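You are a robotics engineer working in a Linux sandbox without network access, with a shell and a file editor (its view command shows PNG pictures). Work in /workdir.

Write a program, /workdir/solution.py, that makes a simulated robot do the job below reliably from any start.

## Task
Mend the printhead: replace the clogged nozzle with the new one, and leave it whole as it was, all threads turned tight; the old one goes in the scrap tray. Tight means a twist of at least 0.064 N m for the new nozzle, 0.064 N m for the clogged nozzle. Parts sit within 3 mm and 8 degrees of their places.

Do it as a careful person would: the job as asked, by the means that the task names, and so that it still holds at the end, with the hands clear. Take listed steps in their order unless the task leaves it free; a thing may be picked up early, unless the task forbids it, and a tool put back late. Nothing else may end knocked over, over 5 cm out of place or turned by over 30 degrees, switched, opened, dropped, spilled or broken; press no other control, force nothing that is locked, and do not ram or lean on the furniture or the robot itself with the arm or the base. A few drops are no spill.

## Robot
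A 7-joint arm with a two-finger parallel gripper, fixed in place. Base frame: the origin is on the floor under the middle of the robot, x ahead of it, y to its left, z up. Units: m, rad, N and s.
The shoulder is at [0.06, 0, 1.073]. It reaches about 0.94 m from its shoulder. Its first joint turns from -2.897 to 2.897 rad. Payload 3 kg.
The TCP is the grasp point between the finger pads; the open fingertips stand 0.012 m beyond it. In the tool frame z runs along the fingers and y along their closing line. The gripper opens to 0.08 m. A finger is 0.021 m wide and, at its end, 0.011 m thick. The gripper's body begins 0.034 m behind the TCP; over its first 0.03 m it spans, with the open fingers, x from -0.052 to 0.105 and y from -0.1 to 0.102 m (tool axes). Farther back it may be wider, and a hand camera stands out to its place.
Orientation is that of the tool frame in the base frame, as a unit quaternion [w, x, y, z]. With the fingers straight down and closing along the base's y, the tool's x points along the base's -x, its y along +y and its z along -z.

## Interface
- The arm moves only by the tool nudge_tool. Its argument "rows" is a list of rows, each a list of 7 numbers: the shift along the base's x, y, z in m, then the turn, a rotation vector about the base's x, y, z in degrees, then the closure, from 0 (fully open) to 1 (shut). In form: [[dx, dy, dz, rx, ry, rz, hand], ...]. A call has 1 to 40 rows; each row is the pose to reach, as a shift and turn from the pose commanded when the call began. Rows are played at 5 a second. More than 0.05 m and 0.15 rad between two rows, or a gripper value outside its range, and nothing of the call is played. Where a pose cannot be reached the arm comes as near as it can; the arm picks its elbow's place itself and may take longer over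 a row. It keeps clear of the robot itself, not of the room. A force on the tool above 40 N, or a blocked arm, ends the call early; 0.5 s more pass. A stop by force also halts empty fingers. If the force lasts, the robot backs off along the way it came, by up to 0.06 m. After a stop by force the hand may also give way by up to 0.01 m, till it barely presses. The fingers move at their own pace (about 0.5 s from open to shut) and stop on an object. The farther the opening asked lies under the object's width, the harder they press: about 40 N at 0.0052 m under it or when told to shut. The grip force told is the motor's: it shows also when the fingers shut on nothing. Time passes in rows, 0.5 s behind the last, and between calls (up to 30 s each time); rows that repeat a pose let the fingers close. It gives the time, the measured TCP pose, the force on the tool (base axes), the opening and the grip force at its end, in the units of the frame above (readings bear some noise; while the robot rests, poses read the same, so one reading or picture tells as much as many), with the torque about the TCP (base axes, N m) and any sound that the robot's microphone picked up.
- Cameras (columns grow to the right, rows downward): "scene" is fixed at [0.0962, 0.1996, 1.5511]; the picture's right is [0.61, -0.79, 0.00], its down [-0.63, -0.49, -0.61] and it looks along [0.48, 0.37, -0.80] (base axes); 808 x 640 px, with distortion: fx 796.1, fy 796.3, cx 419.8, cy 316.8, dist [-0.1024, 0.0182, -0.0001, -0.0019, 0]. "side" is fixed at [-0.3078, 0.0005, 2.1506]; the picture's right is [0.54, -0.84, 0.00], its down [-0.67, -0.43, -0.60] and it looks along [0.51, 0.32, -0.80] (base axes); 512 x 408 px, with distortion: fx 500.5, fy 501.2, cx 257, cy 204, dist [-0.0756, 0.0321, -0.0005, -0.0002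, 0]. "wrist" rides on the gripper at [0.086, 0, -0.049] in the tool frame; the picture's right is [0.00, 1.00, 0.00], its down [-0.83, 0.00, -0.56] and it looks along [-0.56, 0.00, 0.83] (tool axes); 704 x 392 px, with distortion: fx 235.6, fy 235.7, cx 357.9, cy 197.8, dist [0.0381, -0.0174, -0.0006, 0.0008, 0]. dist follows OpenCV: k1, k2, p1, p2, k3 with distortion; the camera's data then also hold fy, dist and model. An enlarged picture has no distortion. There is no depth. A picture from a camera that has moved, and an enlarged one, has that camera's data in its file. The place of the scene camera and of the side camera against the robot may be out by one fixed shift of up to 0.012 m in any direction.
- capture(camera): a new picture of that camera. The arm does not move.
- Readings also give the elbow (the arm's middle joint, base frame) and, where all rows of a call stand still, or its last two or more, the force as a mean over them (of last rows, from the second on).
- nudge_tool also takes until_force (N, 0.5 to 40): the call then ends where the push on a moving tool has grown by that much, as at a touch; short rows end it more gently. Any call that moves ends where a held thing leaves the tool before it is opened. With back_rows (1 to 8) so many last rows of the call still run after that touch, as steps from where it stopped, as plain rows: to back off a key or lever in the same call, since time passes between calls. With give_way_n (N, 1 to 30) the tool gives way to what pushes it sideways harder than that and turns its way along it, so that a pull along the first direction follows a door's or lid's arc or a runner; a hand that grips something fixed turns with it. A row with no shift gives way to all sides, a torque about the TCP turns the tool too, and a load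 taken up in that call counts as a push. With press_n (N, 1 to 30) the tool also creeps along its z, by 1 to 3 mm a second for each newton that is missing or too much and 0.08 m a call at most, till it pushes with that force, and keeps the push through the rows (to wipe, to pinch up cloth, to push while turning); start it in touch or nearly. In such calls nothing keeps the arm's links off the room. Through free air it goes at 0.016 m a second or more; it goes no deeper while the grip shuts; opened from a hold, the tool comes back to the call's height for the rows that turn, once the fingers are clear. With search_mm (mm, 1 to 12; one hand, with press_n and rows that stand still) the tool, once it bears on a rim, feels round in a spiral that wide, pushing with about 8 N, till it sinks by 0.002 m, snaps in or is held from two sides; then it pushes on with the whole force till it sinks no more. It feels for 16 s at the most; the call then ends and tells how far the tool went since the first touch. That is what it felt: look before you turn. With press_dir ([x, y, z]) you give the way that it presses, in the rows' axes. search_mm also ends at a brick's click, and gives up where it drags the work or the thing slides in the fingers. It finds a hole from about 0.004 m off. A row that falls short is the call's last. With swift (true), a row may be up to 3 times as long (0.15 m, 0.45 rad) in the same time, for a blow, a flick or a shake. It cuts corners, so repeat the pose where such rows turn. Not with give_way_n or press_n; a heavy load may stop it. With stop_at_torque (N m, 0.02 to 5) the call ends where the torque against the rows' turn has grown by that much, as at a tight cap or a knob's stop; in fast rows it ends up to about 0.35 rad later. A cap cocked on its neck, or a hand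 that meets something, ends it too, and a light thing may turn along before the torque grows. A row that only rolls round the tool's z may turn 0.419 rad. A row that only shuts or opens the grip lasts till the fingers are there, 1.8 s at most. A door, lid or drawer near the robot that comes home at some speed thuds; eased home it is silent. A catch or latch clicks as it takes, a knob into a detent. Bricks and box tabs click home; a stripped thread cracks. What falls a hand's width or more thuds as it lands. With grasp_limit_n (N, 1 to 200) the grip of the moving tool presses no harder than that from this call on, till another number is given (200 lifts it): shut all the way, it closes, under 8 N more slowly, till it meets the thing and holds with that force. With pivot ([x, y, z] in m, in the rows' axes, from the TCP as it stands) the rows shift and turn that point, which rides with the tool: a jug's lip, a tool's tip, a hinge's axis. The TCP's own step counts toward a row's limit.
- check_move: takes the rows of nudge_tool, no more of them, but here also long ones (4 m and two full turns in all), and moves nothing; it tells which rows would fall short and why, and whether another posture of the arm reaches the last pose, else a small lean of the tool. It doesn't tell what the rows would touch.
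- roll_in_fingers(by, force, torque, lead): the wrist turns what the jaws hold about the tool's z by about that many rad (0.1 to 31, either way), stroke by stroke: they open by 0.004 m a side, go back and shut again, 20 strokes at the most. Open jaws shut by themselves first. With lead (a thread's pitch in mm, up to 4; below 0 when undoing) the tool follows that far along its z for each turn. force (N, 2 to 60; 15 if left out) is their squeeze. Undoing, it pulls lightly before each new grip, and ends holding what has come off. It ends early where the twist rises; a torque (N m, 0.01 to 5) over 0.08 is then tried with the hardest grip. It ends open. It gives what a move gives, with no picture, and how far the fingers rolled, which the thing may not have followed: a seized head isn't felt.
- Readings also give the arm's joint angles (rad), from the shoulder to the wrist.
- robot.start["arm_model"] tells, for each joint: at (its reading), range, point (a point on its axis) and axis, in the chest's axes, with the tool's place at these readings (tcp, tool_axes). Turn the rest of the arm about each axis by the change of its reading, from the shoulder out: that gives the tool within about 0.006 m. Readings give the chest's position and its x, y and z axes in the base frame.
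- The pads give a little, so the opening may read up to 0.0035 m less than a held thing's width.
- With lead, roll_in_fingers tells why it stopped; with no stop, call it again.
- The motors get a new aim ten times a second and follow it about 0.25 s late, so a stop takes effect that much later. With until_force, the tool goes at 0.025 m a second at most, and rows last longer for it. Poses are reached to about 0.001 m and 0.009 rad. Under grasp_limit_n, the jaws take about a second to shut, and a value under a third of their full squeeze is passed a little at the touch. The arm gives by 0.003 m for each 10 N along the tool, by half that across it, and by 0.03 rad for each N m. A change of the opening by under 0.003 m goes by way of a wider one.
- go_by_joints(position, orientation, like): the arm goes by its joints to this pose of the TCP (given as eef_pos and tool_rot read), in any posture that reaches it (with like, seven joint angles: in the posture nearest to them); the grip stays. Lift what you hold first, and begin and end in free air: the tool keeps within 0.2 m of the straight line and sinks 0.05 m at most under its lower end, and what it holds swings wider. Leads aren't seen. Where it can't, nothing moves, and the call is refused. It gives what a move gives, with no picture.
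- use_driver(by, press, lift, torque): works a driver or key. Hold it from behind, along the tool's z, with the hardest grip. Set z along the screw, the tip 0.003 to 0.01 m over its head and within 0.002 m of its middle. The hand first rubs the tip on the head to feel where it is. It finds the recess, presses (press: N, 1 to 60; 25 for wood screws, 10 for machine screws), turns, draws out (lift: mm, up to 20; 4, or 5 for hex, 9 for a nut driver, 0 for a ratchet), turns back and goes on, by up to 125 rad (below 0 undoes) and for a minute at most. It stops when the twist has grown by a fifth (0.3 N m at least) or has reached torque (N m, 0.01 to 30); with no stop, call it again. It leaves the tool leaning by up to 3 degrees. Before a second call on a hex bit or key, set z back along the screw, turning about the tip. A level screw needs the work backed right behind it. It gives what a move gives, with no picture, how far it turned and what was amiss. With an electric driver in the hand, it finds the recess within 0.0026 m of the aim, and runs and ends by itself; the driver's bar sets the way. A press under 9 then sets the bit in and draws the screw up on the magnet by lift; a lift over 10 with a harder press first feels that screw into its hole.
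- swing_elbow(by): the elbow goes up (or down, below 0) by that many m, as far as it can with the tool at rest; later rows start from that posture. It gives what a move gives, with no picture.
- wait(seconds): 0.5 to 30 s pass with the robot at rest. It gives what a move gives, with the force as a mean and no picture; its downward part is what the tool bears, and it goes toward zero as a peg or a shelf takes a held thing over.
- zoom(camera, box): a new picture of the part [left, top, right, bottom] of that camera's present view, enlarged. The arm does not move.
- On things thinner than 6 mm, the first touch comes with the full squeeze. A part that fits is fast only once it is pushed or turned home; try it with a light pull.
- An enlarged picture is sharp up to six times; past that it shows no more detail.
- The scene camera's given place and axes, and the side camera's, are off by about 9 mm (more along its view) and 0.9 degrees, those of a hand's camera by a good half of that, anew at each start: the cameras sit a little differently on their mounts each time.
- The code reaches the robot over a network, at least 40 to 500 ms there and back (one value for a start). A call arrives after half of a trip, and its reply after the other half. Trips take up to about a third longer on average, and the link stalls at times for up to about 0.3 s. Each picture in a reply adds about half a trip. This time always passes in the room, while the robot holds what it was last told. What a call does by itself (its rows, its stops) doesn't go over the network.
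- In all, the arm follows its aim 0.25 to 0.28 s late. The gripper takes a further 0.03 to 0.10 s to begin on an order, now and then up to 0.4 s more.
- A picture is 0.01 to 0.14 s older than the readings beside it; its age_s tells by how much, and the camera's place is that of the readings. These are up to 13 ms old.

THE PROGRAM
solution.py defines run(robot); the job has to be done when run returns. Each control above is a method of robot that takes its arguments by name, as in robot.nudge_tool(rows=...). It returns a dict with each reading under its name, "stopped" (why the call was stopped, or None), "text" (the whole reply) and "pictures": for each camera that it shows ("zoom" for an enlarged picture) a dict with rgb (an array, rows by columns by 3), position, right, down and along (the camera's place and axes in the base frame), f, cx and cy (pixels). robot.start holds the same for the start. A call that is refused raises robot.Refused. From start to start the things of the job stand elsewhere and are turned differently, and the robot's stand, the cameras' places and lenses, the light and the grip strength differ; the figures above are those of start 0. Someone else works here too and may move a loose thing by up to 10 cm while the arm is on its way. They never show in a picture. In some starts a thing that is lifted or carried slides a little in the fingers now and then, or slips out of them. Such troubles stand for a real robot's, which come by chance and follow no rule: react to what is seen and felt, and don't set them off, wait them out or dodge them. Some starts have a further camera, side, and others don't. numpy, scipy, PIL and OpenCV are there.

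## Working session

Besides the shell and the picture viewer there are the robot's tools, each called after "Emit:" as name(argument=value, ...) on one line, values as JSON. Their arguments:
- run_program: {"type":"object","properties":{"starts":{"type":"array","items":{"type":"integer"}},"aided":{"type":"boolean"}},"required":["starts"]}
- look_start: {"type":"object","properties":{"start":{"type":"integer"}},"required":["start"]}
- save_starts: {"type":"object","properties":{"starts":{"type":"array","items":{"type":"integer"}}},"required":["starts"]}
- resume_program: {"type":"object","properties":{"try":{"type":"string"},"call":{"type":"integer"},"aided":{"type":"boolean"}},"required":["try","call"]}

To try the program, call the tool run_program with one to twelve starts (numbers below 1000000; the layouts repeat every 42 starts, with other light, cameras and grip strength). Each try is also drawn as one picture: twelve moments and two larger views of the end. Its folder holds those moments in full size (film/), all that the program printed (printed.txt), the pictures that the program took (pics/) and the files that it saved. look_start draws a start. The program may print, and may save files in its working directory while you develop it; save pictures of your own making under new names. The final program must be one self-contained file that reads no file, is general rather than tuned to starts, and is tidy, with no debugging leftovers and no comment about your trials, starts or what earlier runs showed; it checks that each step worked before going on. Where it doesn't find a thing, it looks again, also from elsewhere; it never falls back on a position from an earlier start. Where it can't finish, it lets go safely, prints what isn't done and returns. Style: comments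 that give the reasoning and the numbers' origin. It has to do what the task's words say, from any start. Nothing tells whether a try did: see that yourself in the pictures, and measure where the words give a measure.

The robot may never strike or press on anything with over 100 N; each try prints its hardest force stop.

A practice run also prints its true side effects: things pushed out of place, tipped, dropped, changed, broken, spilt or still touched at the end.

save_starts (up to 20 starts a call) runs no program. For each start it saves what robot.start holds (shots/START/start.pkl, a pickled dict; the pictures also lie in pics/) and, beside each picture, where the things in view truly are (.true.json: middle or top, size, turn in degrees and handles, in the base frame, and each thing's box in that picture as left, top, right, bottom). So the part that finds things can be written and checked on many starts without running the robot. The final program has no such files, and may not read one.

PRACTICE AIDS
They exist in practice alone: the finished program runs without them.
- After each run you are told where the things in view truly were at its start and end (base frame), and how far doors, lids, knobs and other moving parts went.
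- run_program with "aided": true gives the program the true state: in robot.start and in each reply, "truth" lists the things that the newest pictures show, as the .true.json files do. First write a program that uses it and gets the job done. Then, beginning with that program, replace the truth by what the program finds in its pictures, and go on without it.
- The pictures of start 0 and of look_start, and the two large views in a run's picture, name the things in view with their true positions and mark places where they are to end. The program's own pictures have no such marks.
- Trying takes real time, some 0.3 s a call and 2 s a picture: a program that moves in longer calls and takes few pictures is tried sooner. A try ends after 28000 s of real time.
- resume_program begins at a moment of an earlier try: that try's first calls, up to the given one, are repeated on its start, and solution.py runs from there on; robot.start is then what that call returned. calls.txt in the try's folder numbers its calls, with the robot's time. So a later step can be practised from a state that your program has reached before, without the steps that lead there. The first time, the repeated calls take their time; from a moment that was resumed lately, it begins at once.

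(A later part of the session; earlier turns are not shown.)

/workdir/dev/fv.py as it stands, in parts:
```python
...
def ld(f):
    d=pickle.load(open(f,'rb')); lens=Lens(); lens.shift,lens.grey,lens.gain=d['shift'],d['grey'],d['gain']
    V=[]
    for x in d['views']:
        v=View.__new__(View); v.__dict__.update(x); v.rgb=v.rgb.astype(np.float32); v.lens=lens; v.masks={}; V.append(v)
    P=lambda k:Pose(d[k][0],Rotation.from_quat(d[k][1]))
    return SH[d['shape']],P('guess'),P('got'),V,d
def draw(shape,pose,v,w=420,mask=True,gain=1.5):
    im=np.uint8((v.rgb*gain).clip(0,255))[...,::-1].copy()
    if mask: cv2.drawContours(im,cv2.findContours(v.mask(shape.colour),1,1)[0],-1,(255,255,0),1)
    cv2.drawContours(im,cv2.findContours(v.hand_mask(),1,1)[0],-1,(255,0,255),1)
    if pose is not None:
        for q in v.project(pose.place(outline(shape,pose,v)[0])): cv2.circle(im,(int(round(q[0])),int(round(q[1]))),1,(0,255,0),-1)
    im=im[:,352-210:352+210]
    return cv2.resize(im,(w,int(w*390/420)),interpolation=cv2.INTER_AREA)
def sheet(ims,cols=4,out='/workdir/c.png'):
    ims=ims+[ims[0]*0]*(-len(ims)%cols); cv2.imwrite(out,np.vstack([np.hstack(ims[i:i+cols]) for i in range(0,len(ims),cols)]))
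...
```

```bash
cd /workdir; cat dev/p4_hand.py
```

```text
# ------------------------------------------------------------------------------------ looking and handling

class HandCamera:
    def __init__(self, robot, arm):
        self.robot, self.arm, self.lens = robot, arm, Lens()
        self.first, self.first_pose = View(robot.start["pictures"]["wrist"], self.lens), arm.pose
        self.offset = self.first.given_rot.inv().apply(self.first.given_p - arm.p)

    def view(self, picture):
        fingers = [self.arm.p + self.arm.rot.apply(part) for part in finger_parts(self.arm.opening)]
        view = View(picture, self.lens, fingers)
        # The place that comes with a picture is up to 0.7 mm out; the TCP's reading is steadier.
        view.given_p = self.arm.p + view.given_rot.apply(self.offset)
        return view

    def wide(self):
        return self.view(self.robot.capture(camera="wrist")["pictures"]["wrist"])

    def close_up(self, point, half):
        """An enlarged picture that shows `half` m to each side of a point."""
        point = Pose(point).seen_from(*self.arm.pose).carried_by(*self.first_pose).p
        size = self.first.size
        extent = size / 2 * np.clip(2 * half * self.first.f / self.first.depth(point) / size[1], 1 / 6, 1)
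        middle = np.clip(self.first.project(point), extent, size - extent)
        box = [int(n) for n in (*(middle - extent), *(middle + extent))]
        return self.view(self.robot.zoom(camera="wrist", box=box)["pictures"]["zoom"])

    def eye(self, p, rot):
        return Pose(self.first.pose()[0]).seen_from(*self.first_pose).carried_by(p, rot).p


def closed_end(pose, views):
    """Above 0 if the cover's axis points to its closed end. That end has a dark hole of radius 4.5 mm, the open
    one a dark bore of 13 mm, so the brightness steps up at one of these circles."""
    votes = 0.0
    for view in views:
        for end in (1, -1):
            facing = end * pose.axis @ unit(view.pose()[0] - pose.p - end * COVER.top * pose.axis)
            if facing > 0.15:
                circles = rings([(end * COVER.top, r) for r in (0.003, 0.0065, 0.0112, 0.0148)])
                blue = np.log(sample(view.rgb[..., 2], view.project(pose.place(circles)).reshape(4, -1, 2)) + 8)
                votes += end * facing * np.mean((blue[1] - blue[0]) - (blue[3] - blue[2]))
    return votes


def identify(shape, point, views):
    """The pose of a thing near a point, however it lies, and the share of its outline that was found."""
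    near = [(count, p) for p, count in sightings(shape, views) if np.linalg.norm(p - point) < 0.04]
    if near:
        point = max(near, key=lambda sighting: sighting[0] - 20 * np.linalg.norm(sighting[1] - point))[1]
    # Seen from above, a nozzle's outline is the same either way up; but it can't stand on its tip.
    lowest = -1 if shape is COVER else -0.45
    axes = [flat(a) * np.cos(e) + np.sin(e) * UP for e, n in ((90, 1), (45, 8), (15, 16), (0, 24), (-15, 16), (-45, 8), (-90, 1))
            for e in np.radians([e]) for a in np.arange(n) * 2 * np.pi / n]
    guesses = sorted((Pose(point - shape.middle * axis, turn_between(UP, axis)) for axis in axes if axis[2] >= lowest),
                     key=lambda pose: -sum(overlap(shape, pose, view) for view in views))
    fits = []
    for guess in guesses:
        if len(fits) < 3 and all(angle_between(guess.axis, tried.axis) > 0.6 for tried, _, _ in fits):
            basis = shifts_along(np.eye(3), 0.01) + turns_about(across(guess.axis), 0.4)
            fits.append((guess, *fit(shape, guess, views, basis)))
    pose, share = max((result[1:] for result in fits), key=lambda result: result[1] * (result[0].axis[2] >= lowest))
    if shape is COVER and closed_end(pose, views) < 0:
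        turned = Pose(pose.p, turn_between(UP, -pose.axis))
        return fit(shape, turned, views, shifts_along(np.eye(3), 0.01) + turns_about(across(pose.axis), 0.4), 0.003)
    return pose, share


class Hand:
    """Finds, picks up and sets down loose things without touching anything else."""

    def __init__(self, robot):
        self.arm = Arm(robot)
        self.camera = HandCamera(robot, self.arm)
        self.room = None
        self.held = self.grasp = None  # the shape in the fingers and its pose in the tool frame
        self.last = {}                 # each shape's last known pose

    # ---- moving

    def clearance(self, p, rot, opening, fingers=True):
        """The room to spare in a pose. The body is given 5 mm for the map's errors; the fingers have to go into
        narrow places, so their room counts double."""
        z = rot.apply(UP)
        side = -UP - 0.5 * flat(bearing(p))
        wrist = p - WRIST_BACK * z + WRIST_ASIDE * unit(side - (side @ z) * z)
        body = np.vstack([p + rot.apply(HAND), wrist + 0.055 * np.vstack([np.eye(3), -np.eye(3)])])
        gap = min(self.room.gap(body), body[:, 2].min() - self.room.table) - 0.005
        if fingers:
            gap = min(gap, 2 * self.room.gap(p + rot.apply(finger_points(opening))) - 0.002)
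        return gap

    def load(self, p, rot):
        """The fingers and what they hold, as points."""
        points = [finger_points(self.arm.opening)] + ([self.grasp.place(self.held.body)] if self.held else [])
        return p + rot.apply(np.vstack(points))

    def choose(self, options, opening, fingers=True):
        """The best of some (cost, p, rot): in reach, with room to spare and with little roll."""
        ranked = []
        for cost, p, rot in options:
            roll, reach = roll_and_lean(p, rot)[0], spare_reach(p, rot)
            if ROLLS[0] < roll < ROLLS[1] and reach > 0.002:
                gap = self.clearance(p, rot, opening, fingers)
                if gap >= 0:
                    ranked.append((cost + 0.02 * abs(roll) + 5 * max(0, 0.012 - reach) + 30 * max(0, 0.012 - gap), p, rot))
        for _, p, rot in sorted(ranked, key=lambda option: option[0])[:25]:
            if self.arm.can_reach(p, rot):
                return p, rot
        raise Setback("no pose of the hand has room there")

    def feel(self):
        """Notices an empty grip."""
        if self.held and abs(self.arm.opening - 2 * self.held.radius) > 0.3 * self.held.radius + 0.002:
            lost, self.held = self.held, None
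            self.last[lost] = self.grasp.carried_by(*self.arm.pose)
            raise Setback(f"the {lost.name} is not in the fingers as it should be")

    def play(self, poses, **options):
        done = self.arm.play(poses, **options)
        self.feel()
        if not done:
            raise Setback(f"the arm was stopped: {self.arm.stopped}")

    def travel(self, p, rot, rest=0):
        """Up, across and down, no higher than is needed, so that a thing that slips doesn't fall far.
        Rows of rest let the arm come to a standstill for a picture."""
        start, goal = self.arm.pose, (p, rot)
        for height in np.arange(min(start[0][2], p[2]), self.room.table + 0.34, 0.012):
            first, last = (within_reach(q + max(0, height - q[2]) * UP, r) for q, r in (start, goal))
            way = line(first, last)
            if all(self.passes(*pose) for pose in [first] + line(first, last, 0.015)):
                break
        # A repeated row lets the arm, which follows 0.25 s late, finish rising before it goes across.
        rise = line(start, first, 0.015) + [first] if first[0][2] > start[0][2] + 0.002 else []
        sink = [last] + line(last, goal, 0.015) if np.linalg.norm(last[0] - p) > 0.001 else []
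        self.play(rise + way + sink + [goal] * rest)

    def passes(self, p, rot):
        """Things moved since the last survey are up to 0.041 m tall, so nothing travels lower than 0.05 m."""
        load = self.load(p, rot)
        return load[:, 2].min() > self.room.table + 0.05 and self.room.gap(load) > 0.01 \
            and self.clearance(p, rot, 0, fingers=False) > 0.008

    def lower(self, p, rot, force=3.5):
        """Goes down till it touches something (the force's noise is 0.5 N); gives the height that was left."""
        self.arm.move(p, rot, step=0.005, until_force=force)
        self.feel()
        return self.arm.p[2] - p[2]

    def rise(self, height):
        self.play(line(self.arm.pose, within_reach(self.arm.p + height * UP, self.arm.rot), 0.008))

    # ---- looking

    def survey(self, place, height):
        """Four pictures a few cm apart, from high up on the robot's side of a place."""
        out, side = flat(bearing(place)), flat(bearing(place) + np.pi / 2)
        middle = np.append((SHOULDER + np.clip(apart(place, SHOULDER) - 0.16, 0.35, 0.68) * out)[:2], height)
        rot, views = tool_rolled(middle, 0), []
        if self.room:
            self.travel(middle, rot)
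        else:
            above = np.append(self.arm.p[:2], max(height, self.arm.p[2])), self.arm.rot
            self.play(line(self.arm.pose, above) + line(above, (middle, rot)))
        for offset in (0 * out, 0.05 * side, 0.04 * out, -0.05 * side):
            self.play(line(self.arm.pose, (middle + offset, rot)) + [(middle + offset, rot)] * 2)
            views.append(self.camera.wide())
        return views

    def map(self, place):
        views = self.survey(place, self.room.table + SURVEY_HEIGHT)
        self.room.update(views)
        return views

    def look_around(self, point, count=3, half=0.04):
        """Close-ups of a point from different sides, none of them hidden by what stands around."""
        options = []
        for roll in np.radians(np.arange(-90, 151, 30)):
            rot = tool_rolled(point, roll)
            for back in np.arange(0, 0.13, 0.02):
                p = point - back * flat(bearing(point))
                p, _ = within_reach(np.append(p[:2], max(point[2] + 0.055, self.room.table + 0.115) + back / 3), rot)
                if self.passes(p, rot):
                    eye = self.camera.eye(p, rot)
                    sight = point + unit(eye - point) * np.arange(0.035, 0.12, 0.005)[:, None]
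                    ahead = rot.inv().apply(point - eye)
                    if -0.1 < -ahead[0] / ahead[2] < 1.3:  # between the picture's top and the fingers
                        options.append((roll, p, rot, unit(eye - point), min(self.room.gap(sight), 0.012)))
                        break
        if len(options) < 2:
            raise Setback("there is no room to look from two sides")

        def worth(chosen):
            spread = min(angle_between(a[3], b[3]) for a, b in combinations(chosen, 2))
            return min(spread, 0.6) + sum(30 * o[4] - 0.02 * abs(o[0]) for o in chosen)

        chosen, views = max(combinations(options, min(count, len(options))), key=worth), []
        now = roll_and_lean(*self.arm.pose)[0]
        for _, p, rot, _, _ in chosen if abs(chosen[0][0] - now) < abs(chosen[-1][0] - now) else chosen[::-1]:
            self.travel(p, rot, rest=3)
            views.append(self.camera.close_up(point, half))
        return views

    def inspect(self, shape, point):
        """The thing's exact pose, if it is at that point."""
        views = self.look_around(point)
        pose, share = identify(shape, point, views)
        if share < (0.35 if shape is OLD else 0.5):  # the dark one's outline blends with its shadow
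            return None
        if pose.axis[2] > 0.997:  # within 4 degrees, which is the error, it stands upright
            pose = Pose(pose.p)
        if shape in self.last:  # its turn about its own axis can't be seen, so the one last known is kept
            pose = Pose(pose.p, turn_between(self.last[shape].axis, pose.axis) * self.last[shape].rot)
        self.last[shape] = pose
        return pose

    def find(self, shape):
        """Surveys the place where the thing was last, then the places around, and inspects what has its colour."""
        last = self.last[shape].p if shape in self.last else self.room.middle
        out, side = flat(bearing(last)), flat(bearing(last) + np.pi / 2)
        self.arm.open_to(FULL_OPENING)
        for offset in (0 * out, 0.15 * side, -0.15 * side, 0.13 * out, -0.13 * out):
            spots = [p for p, _ in sightings(shape, self.map(last + offset))
                     if -0.008 < p[2] - self.room.table < 0.125 and apart(p, self.room.middle) < 0.45]
            # Pictures on a card are told by their height above the table.
            spots = [p for p in spots if p[2] - self.room.table < 0.05 or apart(p, self.room.middle) < 0.04]
            for spot in sorted(spots, key=lambda p: apart(p, last))[:3]:
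                pose = self.inspect(shape, spot)
                if pose:
                    return pose
        raise GiveUp(f"the {shape.name} can't be found")

    def regard(self):
        """Measures how the thing sits in the fingers. The pads leave it free to slide and to tip between them."""
        shape, rot = self.held, self.arm.rot
        pose = self.grasp.carried_by(*self.arm.pose)
        view = self.camera.close_up(pose.p, 0.035)
        basis = shifts_along(rot.apply([X, UP]), 0.002) + turns_about([rot.apply(Y)], 0.1)
        seen, share = fit(shape, pose, [view], basis)
        # From one side, depth and tilt are good to 2 mm and 5 degrees; smaller changes are left to the sense of touch.
        if share > 0.25 and (np.linalg.norm(seen.p - pose.p) > 0.0025 or angle_between(seen.axis, pose.axis) > 0.1):
            self.grasp = seen.seen_from(*self.arm.pose)

    # ---- handling

    def grasps(self, shape, pose):
        """Grasps with the closing line level and across the thing's axis. The cost is the angle between axis and
        fingers, by which the hand will have to lean over the printhead: up to 75 degrees with the camera on top,
        35 with it below. Other grasps only serve to lay the thing down better."""
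        if abs(pose.axis[2]) > 0.99:
            yaws = np.radians(np.arange(0, 360, 15))
        else:
            yaws = np.arctan2(pose.axis[1], pose.axis[0]) + np.array([0, np.pi])
        for yaw in yaws:
            for pitch in np.radians(np.arange(-40, 41, 5 if len(yaws) == 2 else 10)):
                rot = tool_down(yaw, pitch)
                axis = rot.inv().apply(pose.axis)
                p = pose.p - shape.hold * rot.apply(UP)
                p[2] += max(0, self.room.table + 0.001 - (p + rot.apply(finger_points(0)))[:, 2].min())
                if (pose.p - p) @ rot.apply(UP) < 0.0095:  # still on the pads
                    yield (abs(tilt_of(axis)) if can_mount(axis) else 3 + 0.2 * abs(pitch)), p, rot

    def pick(self, shape, pose):
        opening = 2 * shape.radius + 0.018
        self.room.erase(pose.place(shape.body))
        p, rot = self.choose(self.grasps(shape, pose), opening)
        tips = (p + rot.apply(finger_points(opening)))[:, 2].min()
        above = within_reach(p + (pose.place(shape.body)[:, 2].max() + 0.012 - tips) * UP, rot)
        self.arm.open_to(FULL_OPENING)
        self.room.add(pose.place(shape.body))
        self.travel(*above)
        self.room.erase(pose.place(shape.body))
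        self.arm.settle(*above)
        # A last look, since someone may have moved it meanwhile.
        seen, share = fit(shape, pose, [self.camera.close_up(pose.p, 0.035)], shifts_along([X, Y], 0.003), 0.004)
        if share < 0.3 or apart(seen.p, pose.p) > 0.002:
            raise Setback(f"the {shape.name} is no longer where it was seen")
        self.arm.open_to(opening)
        if self.lower(p, rot) > 0.003:
            raise Setback(f"the hand met something on its way to the {shape.name}")
        if not self.arm.stopped:
            self.arm.settle(p, rot)
        self.arm.grip(shape.force)
        self.take_hold(shape, pose)

    def take_hold(self, shape, pose):
        grasp = pose.seen_from(*self.arm.pose)
        self.held, self.grasp = shape, Pose(grasp.p * [1, 0, 1], grasp.rot)
        self.feel()

    def let_go(self):
        shape, self.held = self.held, None
        self.last[shape] = self.grasp.carried_by(*self.arm.pose)
        self.arm.open_to(2 * shape.radius + 0.018)

    def placing(self, foot, rot):
        """The TCP's place that puts the held thing's lowest point on `foot`, or its middle over it if it is level."""
        body = rot.apply(self.grasp.place(self.held.body))
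        lowest = min(body[:, 2].min(), rot.apply(finger_points(self.arm.opening))[:, 2].min() - 0.001)
        base = body[body[:, 2] < body[:, 2].min() + 0.004].mean(axis=0)
        return foot - np.append(base[:2], lowest)

    def hover(self, p, rot):
        self.travel(*within_reach(p + 0.055 * UP, rot))

    def set_down(self, p, rot):
        shape = self.held
        if self.lower(p - 0.002 * UP, rot, 2.5) > 0.008:
            raise Setback(f"something is in the way of the {shape.name}")
        self.let_go()
        self.rise(0.05)
        self.room.add(self.last[shape].place(shape.body))

    def bare_spots(self):
        """Places on the table near the printhead, those with the most room first, each with its cost."""
        plane = self.room.plane(self.room.table)[::3, ::3].reshape(-1, 3)
        free, distance = self.room.free[::3, ::3].ravel(), apart(plane, self.room.middle)
        cost = 1.5 * distance - 10 * np.minimum(free, 0.075) + 10 * np.maximum(apart(plane, SHOULDER) - 0.77, 0)
        spots = []
        for i in np.argsort(cost):
            if free[i] > 0.025 and distance[i] < 0.22 and all(apart(plane[i], p) > 0.04 for _, p in spots):
                spots.append((cost[i], plane[i]))
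        return spots[:4]

    def park(self):
        """Puts the held thing on bare table: upright if it can stand, else lying with its tip toward the robot,
        which is the easiest way to pick it up for mounting."""
        options, stands = [], self.held is COVER and abs(tilt_of(self.grasp.axis)) < 0.6
        for cost, spot in self.bare_spots():
            for yaw in np.radians(np.arange(0, 360, 20)):
                for pitch in [tilt_of(self.grasp.axis)] if stands else np.radians(np.arange(-40, 51, 10)):
                    rot = tool_down(yaw, pitch)
                    axis = rot.apply(self.grasp.axis)
                    options.append((cost + (0 if stands else 2 * abs(axis[2]) + 0.5 * axis @ flat(bearing(spot))),
                                    self.placing(spot, rot), rot))
        p, rot = self.choose(options, 2 * self.held.radius + 0.018)
        self.hover(p, rot)
        planned = self.grasp
        self.regard()
        if stands:  # makes up for a slide on the way
            foot = planned.carried_by(p, rot).p * [1, 1, 0] + self.room.table * UP
            rot = turn_between(rot.apply(self.grasp.axis), UP) * rot
            p = self.placing(foot, rot)
        self.set_down(p, rot)


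def tilt_of(axis):
    """The angle of a held thing's axis (in the tool frame) from the fingers' line; above 0 toward the camera."""
    return np.arctan2(axis[0], -axis[2])


def can_mount(axis):
    return -0.62 < tilt_of(axis) < 1.32
```

```bash
cd /workdir; cat dev/p5_job.py; cat dev/debug.py
```

```text
# ----------------------------------------------------------------------------------------------- the job

# Heights on the printhead, from the middle of the seated cover.
TABLE, HEATER_TOP, NOZZLE_SEAT = -0.078, 0.002, 0.008
SURVEY_HEIGHT = 0.31  # above the table: the fingertips pass 0.03 m over the cards
PITCH_MM, THREAD = 1.0, 0.0035  # the thread's pitch and its length
TIGHT = 0.12          # N m: the 0.064 asked for, and twice the torque reading's noise
ATTEMPTS = 8


class Job(Hand):
    def __init__(self, robot):
        super().__init__(robot)
        self.robot = robot
        self.seat = self.tray = None

    def seated(self, shape):
        return Pose(self.seat + (0 if shape is COVER else NOZZLE_SEAT) * UP)

    def persist(self, step):
        """Repeats a step, which first looks how things stand, till it finds its work done."""
        for _ in range(ATTEMPTS):
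            try:
                if step():
                    return
            except Setback as trouble:
                print(f"Trying again: {trouble}.")
                self.back_off()
        raise GiveUp(f"it did not work in {ATTEMPTS} attempts")

    def back_off(self):
        """Frees the hand after a setback; a thing that is held well stays in it."""
        if not self.held:
            self.arm.open_to(min(FULL_OPENING, max(self.arm.opening + 0.012, 0.034)))
        if self.room and self.arm.p[2] < self.room.table + 0.15:
            self.arm.move(*within_reach(self.arm.p + 0.04 * UP, self.arm.rot), step=0.008, until_force=15)

    # ---- the printhead

    def places_to_search(self):
        pictures = self.robot.start["pictures"]
        yield from cover_guesses([View(picture, Lens()) for picture in pictures.values()])[:2]
        # Then from where the arm stands now, with the hand's camera turned to all sides.
        views = []
        for roll in (-1.5, 0, 1.5, 3):
            self.arm.move(self.arm.p, tool_rolled(self.arm.p, roll))
            views.append(self.camera.wide())
        for camera in set(pictures) - {"wrist"}:
            views.append(View(self.robot.capture(camera=camera)["pictures"][camera], Lens()))
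        yield from cover_guesses(views)[:4]

    def find_printhead(self):
        height = max(self.arm.p[2], SHOULDER[2] - 0.02)
        for place in self.places_to_search():
            for _ in range(2):
                self.camera.lens.gain = None  # the colour cast is taken from a picture full of table
                views = self.survey(place, max(height, place[2] + TABLE + SURVEY_HEIGHT))
                # The real cover's outline agrees with all four pictures to 0.9, a printed one's to 0.7.
                covers = [(np.mean([overlap(COVER, Pose(p), view) for view in views]), p)
                          for p, count in sightings(COVER, views) if count > 2]
                agreement, cover = max(covers, key=lambda c: c[0], default=(0, None))
                if agreement < 0.78:
                    break
                if apart(cover, place) < 0.08:
                    return self.calibrate(cover, views)
                place = cover
        raise GiveUp("the printhead can't be found")

    def calibrate(self, cover, survey):
        """The camera sits some mm off its given place. Seen with the hand rolled and leant, the bolted cover gives
        both that error and its own place, to about 0.3 mm."""
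        self.set_up(cover, survey)
        views, out = [], flat(bearing(cover))
        for roll, lean, back, height in ((0, 0, 0.03, 0.13), (-75, 0, 0.02, 0.065), (0, 25, 0.01, 0.065),
                                         (120, 25, 0.02, 0.09), (75, 0, 0.02, 0.065), (0, 0, 0, 0.055)):
            p = cover - back * out + height * UP
            self.travel(*within_reach(p, tool_rolled(p, np.radians(roll), np.radians(lean))), rest=3)
            views.append(self.camera.close_up(cover, 0.04))
        pose, share = fit(COVER, Pose(cover), views, shifts_along(np.eye(3), 0.02), 0.012, self.camera.lens)
        if share < 0.5:
            raise GiveUp("the cover's outline doesn't fit the pictures")
        self.set_up(pose.p, survey)
        self.tray = Tray.seen_in(survey, self.room)

    def set_up(self, cover, survey):
        self.seat, self.room = cover, Room(cover, cover[2] + TABLE)
        self.room.fixed = cover + rings([(HEATER_TOP, 0.006), (HEATER_TOP, 0.012), (-0.02, 0.016), (-0.03, 0.02)])
        self.room.update(survey)
        self.room.add(self.seated(COVER).place(COVER.body))
        self.last[COVER], self.last[OLD] = self.seated(COVER), self.seated(OLD)

    def on_printhead(self, shape):
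        """The pose of a thing that sits on the printhead, home or not; None if it isn't there."""
        seated = self.seated(shape)
        self.arm.open_to(FULL_OPENING)
        views = self.look_around(seated.p + 0.004 * UP, count=2)
        guess = max((Pose(seated.p + rise * UP) for rise in np.arange(0, 0.026, 0.002)),
                    key=lambda pose: sum(overlap(shape, pose, view) for view in views))
        pose, share = fit(shape, guess, views, shifts_along(np.eye(3), 0.003) + turns_about([X, Y], 0.05), 0.004)
        return pose if share > 0.45 and apart(pose.p, seated.p) < 0.005 else None

    def reach_over(self, shape, rise=0.0):
        """Brings the open fingers round a thing on the printhead, along its axis."""
        opening = 2 * shape.radius + 0.018
        p = self.seated(shape).p + (rise + shape.hold) * UP
        p, rot = self.choose([(0, p, tool_rolled(p, roll)) for roll in np.radians(np.arange(-90, 181, 15))],
                             opening, fingers=False)
        self.arm.open_to(opening)
        self.travel(p + 0.035 * UP, rot)
        self.arm.settle(p + 0.022 * UP, rot)
        if self.lower(p, rot) > 0.002:
            raise Setback(f"the hand met something on its way to the {shape.name}")
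        self.arm.settle(p, rot)

    def lift_off(self, shape, pose, height):
        self.take_hold(shape, pose)
        self.room.erase(self.seated(shape).place(shape.body))
        if shape is COVER:
            self.room.add(self.seated(OLD).place(OLD.body))
        self.play(line(self.arm.pose, (self.arm.p + height * UP, self.arm.rot), 0.004))

    def mounting(self, rise, rot):
        """The tool's pose near `rot` that holds the thing upright, `rise` above its seat."""
        rot = turn_between(rot.apply(self.grasp.axis), UP) * rot
        return self.seated(self.held).p + rise * UP - rot.apply(self.grasp.p), rot

    def mount(self, clear, depth, force):
        """Brings the held thing from `clear` above its seat down onto the printhead and presses it on. If it gets
        less than `depth` deep, the hand feels round for the way in. Lets go if it is in, and tells how high it is."""
        shape, options = self.held, []
        for yaw in np.radians(np.arange(0, 360, 15)):
            p, rot = self.mounting(clear - depth - 0.003, tool_down(yaw, tilt_of(self.grasp.axis)))
            # The cover goes back turned as it was, where the hand has room for that.
            options.append((0.1 * (rot * self.grasp.rot).magnitude() if shape is COVER else 0, p, rot))
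        _, rot = self.choose(options, 0, fingers=False)
        self.travel(*self.mounting(clear + 0.018, rot))
        self.regard()
        p, rot = self.mounting(clear + 0.003, rot)
        self.arm.settle(p, rot)
        self.feel()
        for search in ({}, {"search_mm": 5}):
            self.arm.stay(3, press_n=force, press_dir=[0, 0, -1], **search)
            self.feel()
            rise = self.grasp.carried_by(*self.arm.pose).p[2] - self.seated(shape).p[2]
            if -0.004 < rise < clear - depth:
                self.let_go()
                self.rise(0.04)
                self.room.add(self.last[shape].place(shape.body))
                return
        raise Setback(f"the {shape.name} did not go onto the printhead")

    def fetch(self, shape):
        """Has the thing in the fingers so that it can be mounted; False if it had to be laid down anew first."""
        if not self.held:
            self.pick(shape, self.find(shape))
            self.rise(0.05)
            self.regard()
        if not can_mount(self.grasp.axis):
            self.park()
        return self.held is not None

    # ---- the steps

    def take_cover_off(self):
        if not self.held:
            pose = self.on_printhead(COVER) if self.started else self.seated(COVER)
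            self.started = True
            if pose is None:
                return True
            self.reach_over(COVER, pose.p[2] - self.seat[2])
            self.arm.grip(COVER.force)
            self.lift_off(COVER, pose, 0.05)  # its rim has to pass the nozzle's tip, 0.043 m up
        self.park()
        return True

    def unscrew(self):
        for force in (25, 40, 60):
            self.reach_over(OLD)
            for _ in range(2):  # a call's 20 strokes may not be enough for the thread's 3.5 turns
                self.arm.roll(by=-3 * 2 * np.pi, force=force, lead=-PITCH_MM)
                if self.arm.opening < 2 * OLD.radius + 0.002:  # it ends holding what has come off, else open
                    self.arm.grip(OLD.force)
                    self.lift_off(OLD, Pose(self.seated(OLD).p + THREAD * UP), 0.028)
                    return True
            self.rise(0.03)
        raise GiveUp("the clogged nozzle doesn't come loose")

    def find_tray(self):
        if self.tray:
            self.room.erase(self.tray.walls)
            p = self.tray.pose.p - 0.07 * flat(bearing(self.tray.pose.p)) + 0.16 * UP
            self.travel(*within_reach(p, tool_rolled(p, 0)))
            self.tray = Tray.seen_in([self.camera.wide()], self.room)
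        side = flat(bearing(self.seat) + np.pi / 2)
        for offset in (0, 0.18, -0.18):
            self.tray = self.tray or Tray.seen_in(self.map(self.seat + offset * side), self.room)
        if not self.tray:
            raise GiveUp("the scrap tray can't be found")
        self.room.add(self.tray.walls)

    def scrap_old(self):
        if not self.held:
            pose = self.find(OLD)
            self.find_tray()
            if self.tray.holds(pose.place(OLD.body)):
                return True
            self.pick(OLD, pose)
            self.rise(0.05)
        self.find_tray()
        self.regard()
        # Set down aslant, its foot to one side, it tips over and lies in the middle of the tray.
        options = []
        for yaw in self.tray.pose.rot.as_rotvec()[2] + np.radians(np.arange(0, 360, 15)):
            for pitch in np.radians(np.arange(-40, 41, 10)):
                rot = tool_down(yaw, pitch)
                axis = rot.apply(self.grasp.axis)
                foot = self.tray.pose.p + Tray.FLOOR * UP
                if 0.2 < axis[2] < 0.99:
                    foot = foot - 0.022 * unit(axis * [1, 1, 0])
                options.append((2 * max(abs(axis[2]), 0.85) + 0.05 * abs(pitch), self.placing(foot, rot), rot))
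        p, rot = self.choose(options, 2 * OLD.radius + 0.018)
        self.hover(p, rot)
        if not self.tray.still_there(self.camera.wide()):
            raise Setback("the tray is no longer where it was seen")
        self.set_down(p, rot)
        return False

    def insert_new(self):
        if NEW in self.last and not self.held and self.on_printhead(NEW):
            return True
        if self.fetch(NEW):
            self.mount(clear=0.02, depth=0.007, force=4)
        return False

    def tighten(self):
        pose = self.on_printhead(NEW)
        if pose is None:
            self.persist(self.insert_new)
            return False
        rise = pose.p[2] - self.seated(NEW).p[2]
        self.reach_over(NEW, np.clip(rise - 0.001, 0, 0.015))
        rolled, stops = 0.0, 0
        while stops < 2 and rolled < 6 * 2 * np.pi:
            # One stop might be noise; it is tight when a second call stops without getting any farther.
            reply = self.arm.roll(by=2 * 2 * np.pi, force=25, lead=PITCH_MM, torque=TIGHT)
            rolled += max(reply["fingers rolled"], 0.5)
            stops = 0 if "torque" not in str(reply["stopped"]) else stops + 1 if reply["fingers rolled"] < 0.5 else 1
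        # A stop long before the thread's end means that the nozzle has caught askew.
        home = rise - rolled / (2 * np.pi) * PITCH_MM / 1000 < 0.0025
        if stops == 2 and not home:
            self.arm.roll(by=-rolled - np.pi, force=40, lead=-PITCH_MM)
            self.arm.open_to(0.034)
        self.rise(0.03)
        return stops == 2 and home

    def put_cover_on(self):
        pose = None if self.held or apart(self.last[COVER].p, self.seat) > 0.02 else self.on_printhead(COVER)
        if pose is None:
            if self.fetch(COVER):
                self.mount(clear=0.043, depth=0.028, force=12 if abs(tilt_of(self.grasp.axis)) < 0.1 else 4)
            return False
        rise = pose.p[2] - self.seat[2]
        if rise < 0.0012 and angle_between(pose.axis, UP) < 0.05:
            return True
        self.reach_over(COVER, rise)
        self.arm.grip(2 * COVER.force)
        self.arm.stay(3, press_n=15)
        self.arm.open_to(2 * COVER.radius + 0.018)
        self.rise(0.04)
        return False

    def withdraw(self):
        p = self.seat - 0.16 * flat(bearing(self.seat)) + (TABLE + SURVEY_HEIGHT) * UP
        self.travel(p, tool_rolled(p, 0))


def run(robot):
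    job = Job(robot)
    job.started = False
    job.find_printhead()
    for step in (job.take_cover_off, job.unscrew, job.scrap_old, job.insert_new, job.tighten, job.put_cover_on):
        job.persist(step)
    job.withdraw()


# ---- development logging only
import pickle as _pk, time as _tm, functools as _ft, traceback as _tb
np.set_printoptions(suppress=True, precision=4, linewidth=200)
_LOG = open('log.txt', 'w'); _ST = dict(n=0, clock=0, truth={}, depth=0, dump=0)
def _w(*a): print(f"{_ST['n']:3d} {_ST['clock']:5.0f}" + ' ' * (1 + _ST['depth']), *a, file=_LOG, flush=True)
def _f(x):
    if isinstance(x, Pose): return f"P({np.round(x.p*1e3,1)} ax{np.round(x.axis,3)})"
    if isinstance(x, Shape): return x.name
    if isinstance(x, Rotation): return f"z{np.round(x.apply(UP),2)}x{np.round(x.apply(X),2)}"
    if isinstance(x, np.ndarray): return str(np.round(x*1e3,1)) if x.size < 4 else 'arr'
    if isinstance(x, (tuple,)): return '(' + ', '.join(map(_f, x)) + ')'
    if isinstance(x, list): return f'[{len(x)}]'
    if isinstance(x, float): return f'{x:.4f}'
    if isinstance(x, Tray): return 'Tray' + _f(x.pose.p)
    return str(x)[:40] if isinstance(x, (int, str, bool, type(None), np.bool_)) else '_'
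def _wrap(owner, name):
    g = getattr(owner, name)
    @_ft.wraps(g)
    def h(*a, **k):
        _w('>', name, *[_f(x) for x in a[1:]]); _ST['depth'] += 1
        try:
            r = g(*a, **k)
        except Exception as e:
            _ST['depth'] -= 1; _w('!', name, repr(e)[:150]); raise
        _ST['depth'] -= 1
        if r is not None: _w('<', name, _f(r))
        if name in ('regard', 'take_hold'): _w('grasp', _f(a[0].grasp), 'tilt', round(np.degrees(tilt_of(a[0].grasp.axis)), 1), 'world', _f(a[0].grasp.carried_by(*a[0].arm.pose)), _tr(a[0].held))
        if name == 'inspect': _w('truth', _tr(a[1]))
        return r
    setattr(owner, name, h)
def _tr(shape):
    t = _ST['truth'].get({'cover': 'heater cover'}.get(shape.name, shape.name)) if shape else None
    return t and (t['centre'], 'tilt', t.get('tilt'), 'yaw', t.get('yaw'))
for _n in 'find_printhead calibrate on_printhead reach_over mount fetch take_cover_off unscrew find_tray scrap_old insert_new tighten put_cover_on choose survey inspect find regard pick take_hold set_down park lower'.split():
    if hasattr(Job, _n): _wrap(Job, _n)
_choose = Job.choose
def _c(self, *a, **k):
    try: return _choose(self, *a, **k)
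    except Setback:
        np.save(f"room{_ST['n']:03d}.npy", self.room.points); raise
Job.choose = _c
_update = Room.update
def _u(self, views):
    _update(self, views); np.savez_compressed(f"map{_ST['n']:03d}.npz", points=np.float32(self.points), free=np.float32(self.free), middle=self.middle)
Room.update = _u
_fit = fit
def fit(shape, pose, views, basis, reach=0.006, lens=None):
    r = _fit(shape, pose, views, basis, reach, lens); _w('fit', shape.name, len(views), _f(r[0]), round(r[1], 2))
    if not views[0].__dict__.get('dumped'):
        views[0].dumped = True; _ST['dump'] += 1
        _pk.dump(dict(shape=shape.name, guess=(pose.p, pose.rot.as_quat()), got=(r[0].p, r[0].rot.as_quat()), truth=_tr(shape), shift=views[0].lens.shift, grey=views[0].lens.grey, gain=views[0].lens.gain,
                      tool=_ST['tool'], views=[{k: (np.uint8(x.clip(0, 255)) if k == 'rgb' else x) for k, x in v.__dict__.items() if k not in ('lens', 'masks')} for v in views]), open(f"fit{_ST['n']:03d}.pkl", 'wb'))
    return r
class _Spy:
    def __init__(self, robot): self._r = robot; self.start = robot.start; self.Refused = robot.Refused
    def __getattr__(self, name):
        def call(**k):
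            r = getattr(self._r, name)(**k); _ST['n'] += 1; _ST['clock'] = r.get('clock', _ST['clock'])
            if 'eef_pos' in r: _ST['tool'] = (r['eef_pos'], r['tool_rot'], r['opening'])
            for t in r.get('truth') or []:
                if 'centre' in t: _ST['truth'][t['name']] = t
            extra = {a: b for a, b in k.items() if a != 'rows'}
            if name in ('nudge_tool', 'roll_in_fingers') and (extra or r['stopped'] or r.get('heard')) or name == 'check_move' and r.get('would fall short'):
                _w('.', name[:5], extra, '->', r.get('eef_pos'), 'F', r.get('contact_force'), 'op', r.get('opening'), r.get('fingers rolled', ''), r.get('strokes', ''), r.get('heard', ''), '|', str(r['stopped'] or '')[:60] or str(r.get('would fall short', ''))[:90])
            return r
        return call
_run = run
def run(robot):
    try: _run(_Spy(robot))
    except Exception: _w(_tb.format_exc()); print(_tb.format_exc()[-600:])
```

```bash
cd /workdir; cat lg.sh; ls runs/016_start0 runs/016_start1 | head -100; sh lg.sh 016_start0 195 420 200 | cut -c1-220 | head -150
```

```text
grep -v '> choose\|> survey\|< survey\|> lower\|> regard\|> take_hold\|> set_down\|> fetch\|< find ' /workdir/runs/$1/log.txt | awk -v a=${2:-0} -v b=${3:-9999} '$1>=a && $1<=b' | sed 's/  */ /g; s/\[ /[/g' | cut -c1-${4:-190}
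runs/016_start0:
calls.txt
film
film.png
fit021.pkl
fit034.pkl
fit055.pkl
fit077.pkl
fit095.pkl
fit102.pkl
fit110.pkl
fit113.pkl
fit125.pkl
fit130.pkl
fit149.pkl
fit166.pkl
fit181.pkl
fit198.pkl
fit214.pkl
fit218.pkl
fit226.pkl
fit229.pkl
fit248.pkl
fit255.pkl
fit263.pkl
fit266.pkl
fit285.pkl
fit292.pkl
fit300.pkl
fit303.pkl
fit322.pkl
fit329.pkl
fit337.pkl
log.txt
pics
printed.txt
room337.npy
room338.npy
room339.npy
solution.py

runs/016_start1:
calls.txt
film
film.png
fit021.pkl
fit036.pkl
fit056.pkl
log.txt
pics
printed.txt
solution.py
198 604 fit new nozzle 2 P([480.5 556. 827.9] ax[-0.024 -0.02 0.999]) 0.86
198 604 < on_printhead P([480.5 556. 827.9] ax[-0.024 -0.02 0.999])
198 604 < tighten True
198 604 > put_cover_on
198 604 > find cover
208 618 > inspect cover [633.8 508.4 760.3]
214 634 fit cover 3 P([634.4 513.2 760.7] ax[-0.007 0.004 1. ]) 0.63
214 634 fit cover 3 P([634.5 513.4 759. ] ax[-0.01 0.009 -1. ]) 0.65
214 634 fit cover 3 P([633.4 514.4 767.3] ax[-0.588 0.508 0.629]) 0.26
214 634 < inspect P([634.5 513.4 759. ] ax[-0.01 0.009 -1. ])
214 634 truth ([0.635, 0.513, 0.76], 'tilt', 0, 'yaw', -13.0)
214 634 > pick cover P([634.5 513.4 759. ] ax[-0.01 0.009 -1. ])
215 634 < choose ([634.5 513.4 766. ], z[0. 0. -1.]x[-0. -1. 0.])
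218 644 fit cover 1 P([634.6 514.7 759. ] ax[-0.01 0.009 -1. ]) 0.58
220 649 . nudge {'until_force': 3.5} -> [0.6347, 0.514, 0.7645] F [0.5, 0.2, -1.0] op 0.0516 | 
220 649 < lower -0.0015
224 654 . nudge {'grasp_limit_n': 20} -> [0.6353, 0.5131, 0.7655] F [-0.6, 0.5, 0.1] op 0.0331 | 
224 654 grasp P([-0.3 0. 6.5] ax[-0.01 0.012 1. ]) tilt -179.4 world P([635.3 513.4 759. ] ax[-0.01 0.009 -1. ]) ([0.635, 0.513, 0.76], 'tilt', 0, 'yaw', -13.0)
226 657 fit cover 1 P([633.9 513.6 810.2] ax[-0.013 0.007 -1. ]) 0.5
226 657 grasp P([-0.8 -0. 5.4] ax[-0.009 0.012 1. ]) tilt -179.5 world P([633.9 513.6 810.2] ax[-0.013 0.007 -1. ]) ([0.634, 0.513, 0.811], 'tilt', 0, 'yaw', -13.0)
226 657 > park
227 657 < choose ([519. 439.6 770.1], z[-0.77 0. -0.64]x[-0.64 0. 0.77])
229 668 fit cover 1 P([516.8 440.2 822.3] ax[-0.753 0.008 -0.658]) 0.51
229 668 grasp P([-0.7 -0. 5.3] ax[-0.016 0.012 1. ]) tilt -179.1 world P([516.8 440.2 822.3] ax[-0.753 0.008 -0.658]) ([0.516, 0.44, 0.822], 'tilt', 50, 'yaw', -98.0)
230 672 . nudge {'until_force': 2.5} -> [0.5177, 0.4397, 0.7691] F [-0.1, -0.7, 0.6] op 0.0331 | stopped in row 12: the force on the tool changed by as much 
230 672 < lower 0.0010
232 676 < fetch False
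232 676 < put_cover_on False
232 676 > put_cover_on
232 676 > find cover
242 688 > inspect cover [527.7 438.4 754.1]
248 706 fit cover 3 P([527.6 442.8 757.7] ax[0.997 0.073 -0.008]) 0.58
248 706 fit cover 3 P([527. 442.8 757.4] ax[-0.999 -0.047 -0.019]) 0.59
248 706 fit cover 3 P([527.5 440.9 763. ] ax[-0.786 0.151 -0.599]) 0.26
248 706 < inspect P([527. 442.8 757.4] ax[-0.999 -0.047 -0.019])
248 706 truth ([0.528, 0.443, 0.756], 'tilt', 90, 'yaw', -86.0)
248 706 > pick cover P([527. 442.8 757.4] ax[-0.999 -0.047 -0.019])
249 706 < choose ([530.5 443. 763.5], z[-0.5 -0.02 -0.87]x[-0.87 -0.04 0.5 ])
255 716 fit cover 1 P([527.8 442.7 757.4] ax[-0.999 -0.047 -0.019]) 0.66
257 721 . nudge {'until_force': 3.5} -> [0.5309, 0.4425, 0.7631] F [-0.6, 0.4, 0.6] op 0.0516 | 
257 721 < lower -0.0004
261 726 . nudge {'grasp_limit_n': 20} -> [0.5295, 0.4435, 0.7636] F [-0.5, 0.8, -0.8] op 0.033 | 
261 726 grasp P([-0.9 -0. 6.6] ax[0.855 -0.001 0.519]) tilt 121.2 world P([527. 443.4 757.5] ax[-0.999 -0.047 -0.019]) ([0.528, 0.443, 0.756], 'tilt', 90, 'yaw', -87.0)
263 729 fit cover 1 P([529.2 442.1 804.9] ax[-0.999 -0.047 0.022]) 0.48
263 729 grasp P([-4.2 0. 7.5] ax[0.876 -0.001 0.483]) tilt 118.9 world P([529.2 442.1 804.9] ax[-0.999 -0.047 0.022]) ([0.528, 0.442, 0.806], 'tilt', 90, 'yaw', -87.0)
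263 729 > park
264 729 < choose ([635. 504.5 767. ], z[0.25 -0.43 -0.87]x[0.43 -0.75 0.5 ])
266 741 fit cover 1 P([634.1 505.2 813.3] ax[0.496 -0.867 0.043]) 0.49
266 741 grasp P([-4.6 0. 7.7] ax[0.884 -0.001 0.467]) tilt 117.8 world P([634.1 505.2 813.3] ax[0.496 -0.867 0.043]) ([0.635, 0.504, 0.815], 'tilt', 90, 'yaw', 30.0)
267 745 . nudge {'until_force': 2.5} -> [0.6355, 0.5051, 0.7644] F [-0.5, 1.1, -0.2] op 0.033 | 
267 745 < lower -0.0006
269 748 < fetch False
269 748 < put_cover_on False
269 748 > put_cover_on
269 748 > find cover
279 762 > inspect cover [635.3 498.7 756.8]
285 780 fit cover 3 P([636.9 503.9 758.2] ax[-0.501 0.865 0.023]) 0.61
285 780 fit cover 3 P([637.1 503.4 758.3] ax[0.515 -0.857 -0.005]) 0.59
285 780 fit cover 3 P([637.3 502.9 759.3] ax[0.547 -0.786 -0.287]) 0.28
285 780 < inspect P([636.9 503.9 758.2] ax[-0.501 0.865 0.023])
285 780 truth ([0.637, 0.504, 0.756], 'tilt', 90, 'yaw', 30.0)
285 780 > pick cover P([636.9 503.9 758.2] ax[-0.501 0.865 0.023])
286 780 < choose ([637.2 503.4 765.2], z[-0.04 0.08 -1. ]x[0.5 -0.86 -0.09])
292 793 fit cover 1 P([636.7 504.2 758.2] ax[-0.501 0.865 0.023]) 0.72
294 798 . nudge {'until_force': 3.5} -> [0.6363, 0.5036, 0.7654] F [0.3, 0.4, 0.1] op 0.0522 | 
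294 798 < lower 0.0002
298 804 . nudge {'grasp_limit_n': 20} -> [0.6373, 0.5037, 0.7654] F [0.4, 0.3, 0.1] op 0.0333 | 
298 804 grasp P([0.3 0. 7.2] ax[-0.998 -0.004 0.067]) tilt -93.8 world P([637.1 504. 758.2] ax[-0.501 0.865 0.023]) ([0.637, 0.504, 0.756], 'tilt', 90, 'yaw', 30.0)
300 806 fit cover 1 P([635.9 506.3 806. ] ax[-0.501 0.865 0.022]) 0.59
300 806 grasp P([-2.1 0. 9.4] ax[-0.998 -0.004 0.067]) tilt -93.8 world P([635.9 506.3 806. ] ax[-0.501 0.865 0.022]) ([0.637, 0.504, 0.806], 'tilt', 90, 'yaw', 30.0)
300 806 > park
301 806 < choose ([466.8 443.7 768. ], z[0. 0. -1.]x[0.77 0.64 0. ])
303 816 fit cover 1 P([465.9 443. 814.4] ax[-0.771 -0.633 -0.064]) 0.6
303 816 grasp P([-2.1 0. 9.4] ax[-0.998 -0.004 0.06 ]) tilt -93.4 world P([465.9 443. 814.4] ax[-0.771 -0.633 -0.064]) ([0.468, 0.444, 0.814], 'tilt', 95, 'yaw', 131.0)
304 820 . nudge {'until_force': 2.5} -> [0.4666, 0.4433, 0.7667] F [-0.5, -0.2, -0.2] op 0.0333 | stopped in row 12: the force on the tool changed by as much 
304 820 < lower 0.0007
306 824 < fetch False
306 824 < put_cover_on False
306 824 > put_cover_on
306 824 > find cover
316 840 > inspect cover [469.6 442. 753.2]
322 862 fit cover 3 P([468.1 444.7 757.4] ax[-0.755 -0.656 0.005]) 0.7
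322 862 fit cover 3 P([468.5 445.2 757.6] ax[0.761 0.649 0.02 ]) 0.66
322 862 fit cover 3 P([468.1 444.8 757.3] ax[-0.759 -0.651 -0.005]) 0.63
322 862 < inspect P([468.1 444.7 757.4] ax[-0.755 -0.656 0.005])
322 862 truth ([0.468, 0.445, 0.756], 'tilt', 90, 'yaw', 130.0)
322 862 > pick cover P([468.1 444.7 757.4] ax[-0.755 -0.656 0.005])
323 862 < choose ([465.9 442.8 763.7], z[0.32 0.28 -0.91]x[-0.68 -0.59 -0.42])
329 877 fit cover 1 P([468.9 445.9 757.4] ax[-0.755 -0.656 0.005]) 0.78
331 882 . nudge {'until_force': 3.5} -> [0.4664, 0.4428, 0.7638] F [0.1, -0.3, 0.3] op 0.0521 | 
331 882 < lower 0.0001
335 888 . nudge {'grasp_limit_n': 20} -> [0.4655, 0.4428, 0.7635] F [0.0, -0.2, 0.0] op 0.0332 | 
335 888 grasp P([-0.4 -0. 6.9] ax[0.905 0.003 -0.425]) tilt 64.8 world P([467.9 445. 757.4] ax[-0.755 -0.656 0.005]) ([0.468, 0.445, 0.756], 'tilt', 90, 'yaw', 131.0)
337 890 fit cover 1 P([469.2 446.5 808. ] ax[-0.755 -0.656 0.022]) 0.47
337 890 grasp P([-1.7 0. 6.7] ax[0.898 0.003 -0.439]) tilt 64.0 world P([469.2 446.5 808. ] ax[-0.755 -0.656 0.022]) ([0.468, 0.445, 0.806], 'tilt', 90, 'yaw', 131.0)
337 890 < fetch True
337 890 > mount
337 890 ! choose Setback('no pose of the hand has room there')
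337 890 ! mount Setback('no pose of the hand has room there')
337 890 ! put_cover_on Setback('no pose of the hand has room there')
338 893 . nudge {'until_force': 15} -> [0.4652, 0.4436, 0.8528] F [0.1, -0.2, -0.6] op 0.0332 | 
338 893 > put_cover_on
338 893 < fetch True
338 893 > mount
338 893 ! choose Setback('no pose of the hand has room there')
338 893 ! mount Setback('no pose of the hand has room there')
338 893 ! put_cover_on Setback('no pose of the hand has room there')
339 896 . nudge {'until_force': 15} -> [0.465, 0.4431, 0.8935] F [0.4, -0.4, -0.5] op 0.0332 | 
339 896 > put_cover_on
339 896 < fetch True
339 896 > mount
339 896 ! choose Setback('no pose of the hand has room there')
339 896 ! mount Setback('no pose of the hand has room there')
339 896 ! put_cover_on Setback('no pose of the hand has room there')
339 896 > put_cover_on
339 896 < fetch True
339 896 > mount
339 896 ! choose Setback('no pose of the hand has room there')
339 896 ! mount Setback('no pose of the hand has room there')
339 896 ! put_cover_on Setback('no pose of the hand has room there')
339 896 > put_cover_on
339 896 < fetch True
339 896 > mount
339 896 ! choose Setback('no pose of the hand has room there')
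339 896 ! mount Setback('no pose of the hand has room there')
339 896 ! put_cover_on Setback('no pose of the hand has room there')
339 896 Traceback (most recent call last):
```

```bash
cd /workdir; cat dev/t_end.py dev/fv.py dev/t_id.py dev/ld.py dev/ed.py; cat runs/016_start0/printed.txt
```

```text
exec(open('/workdir/dev/fv.py').read().split("if __name__")[0])
ims=[]
for n in sys.argv[2:]:
    s,g,p,V,d=ld(f'/workdir/runs/{sys.argv[1]}/fit{int(n):03d}.pkl')
    q,sh=identify(s,g.p,V); print(n,q.axis,[round(closed_end(q,[v]),2) for v in V])
    for v in V:
        for x in v.project(q.place(rings([(COVER.top,r) for r in (0.003, 0.0065)],30))): cv2.circle(v.rgb,(int(x[0]),int(x[1])),1,(255,0,0),-1)
        ims.append(draw(s,q,v,280,False))
sheet(ims,6)
exec(open('/workdir/dev/all.py').read())
import pickle,sys,time
np.set_printoptions(suppress=True,precision=4,linewidth=180)
SH={s.name:s for s in (NEW,OLD,COVER)}
def ld(f):
    d=pickle.load(open(f,'rb')); lens=Lens(); lens.shift,lens.grey,lens.gain=d['shift'],d['grey'],d['gain']
    V=[]
    for x in d['views']:
        v=View.__new__(View); v.__dict__.update(x); v.rgb=v.rgb.astype(np.float32); v.lens=lens; v.masks={}; V.append(v)
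    P=lambda k:Pose(d[k][0],Rotation.from_quat(d[k][1]))
    return SH[d['shape']],P('guess'),P('got'),V,d
def draw(shape,pose,v,w=420,mask=True,gain=1.5):
    im=np.uint8((v.rgb*gain).clip(0,255))[...,::-1].copy()
    if mask: cv2.drawContours(im,cv2.findContours(v.mask(shape.colour),1,1)[0],-1,(255,255,0),1)
    cv2.drawContours(im,cv2.findContours(v.hand_mask(),1,1)[0],-1,(255,0,255),1)
    if pose is not None:
        for q in v.project(pose.place(outline(shape,pose,v)[0])): cv2.circle(im,(int(round(q[0])),int(round(q[1]))),1,(0,255,0),-1)
    im=im[:,352-210:352+210]
    return cv2.resize(im,(w,int(w*390/420)),interpolation=cv2.INTER_AREA)
def sheet(ims,cols=4,out='/workdir/c.png'):
    ims=ims+[ims[0]*0]*(-len(ims)%cols); cv2.imwrite(out,np.vstack([np.hstack(ims[i:i+cols]) for i in range(0,len(ims),cols)]))
if __name__=='__main__' and len(sys.argv)>2:
    ims=[]
    for n in sys.argv[2:]:
        s,g,p,V,d=ld(f'/workdir/runs/{sys.argv[1]}/fit{int(n):03d}.pkl'); ims+=[draw(s,p,v) for v in V]
    sheet(ims)
exec(open('/workdir/dev/fv.py').read().split("if __name__")[0])
ims=[]
for n in sys.argv[2:]:
    s,g,p,V,d=ld(f'/workdir/runs/{sys.argv[1]}/fit{int(n):03d}.pkl')
    t=time.time(); q,sh=identify(s,g.p,V); print(n,q.p,q.axis,round(sh,2),[round(overlap(s,q,v),2) for v in V],d['truth'],round(time.time()-t,1))
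    ims+=[draw(s,q,v) for v in V]
sheet(ims,6)
exec(open('dev/p1_arm.py').read()+open('dev/p2_vision.py').read()+open('dev/p2b_find.py').read()+open('dev/p3_map.py').read())
import pickle,time,sys
np.set_printoptions(suppress=True,precision=2,linewidth=160)
M=np.array([[0,1,0],[-0.8265,0,-0.563],[-0.563,0,0.8265]]).T
off=np.array([0.0862,0,-0.0494])
def mk(d,lens,key='pic',margin=0.0015):
    v=View(d[key],lens,[d['p']+q@d['R'].T for q in finger_parts(d['open'],margin)])
    v.given_p=d['p']+v.given_rot.apply(M.T@off); return v
def load(s):
    L=pickle.load(open(f'runs/012_start{s}/log.pkl','rb'))
    T={t['name']:t for d in L for t in d['truth'] if 'centre' in t}
    c=np.array(T['heater cover']['centre'])
    lens=Lens(); View(L[0]['pic'],lens)
    V=[mk(d,lens,'zoom') for d in L if d['tag']=='cal']
    p,sh=fit(COVER,Pose(c),V,shifts_along(np.eye(3),0.02),0.012,lens)
    return L,lens,T,p

CAL=pickle.load(open('dev/cal.pkl','rb'))
def quick(s):
    L=pickle.load(open(f'runs/012_start{s}/log.pkl','rb'))
    T={t['name']:t for d in L for t in d['truth'] if 'centre' in t}
    lens=Lens(); View(L[0]['pic'],lens); lens.shift=CAL[s][0]
    return L,lens,T,Pose(CAL[s][2])
def sub(f,a,b):
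    f='/workdir/dev/'+f; s=open(f).read(); assert a in s,(f,a); open(f,'w').write(s.replace(a,b))
def cut(f,a,b,new):
    f='/workdir/dev/'+f; s=open(f).read(); i=s.index(a); j=s.index(b,i) if b else len(s); open(f,'w').write(s[:i]+new+s[j:])
Trying again: no pose of the hand has room there.
Trying again: no pose of the hand has room there.
Trying again: no pose of the hand has room there.
Trying again: no pose of the hand has room there.
Trying again: no pose of the hand has room there.
Traceback (most recent call last):
  File "solution.py", line 1394, in run
    try: _run(_Spy(robot))
         ~~~~^^^^^^^^^^^^^
  File "solution.py", line 1326, in run
    job.persist(step)
    ~~~~~~~~~~~^^^^^^
  File "solution.py", line 1076, in persist
    raise GiveUp(f"it did not work in {ATTEMPTS} attempts")
<run_path>.GiveUp: it did not work in 8 attempts
```

```bash
cd /workdir; python3 dev/t_end.py 016_start0 214 248 285 322; python3 - <<'E'
exec(open('/workdir/dev/fv.py').read().split("if __name__")[0])
ims=[]
for n in (214,248,285,322):
    s,g,p,V,d=ld(f'/workdir/runs/016_start0/fit{n:03d}.pkl')
    ims+=[draw(s,None,v,380,False,2.0) for v in V]
sheet(ims,3)
E
```

```text
214 [-0.0082  0.0045  1.    ] [np.float64(1.12), np.float64(1.2), np.float64(1.24)]
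248 [-0.9987 -0.0479 -0.0172] [np.float64(0.07), np.float64(0.04), np.float64(-0.01)]
285 [-0.501   0.8651  0.0232] [np.float64(-0.01), 0.0, np.float64(0.18)]
322 [-0.7545 -0.6563  0.005 ] [0.0, np.float64(0.2), 0.0]
```

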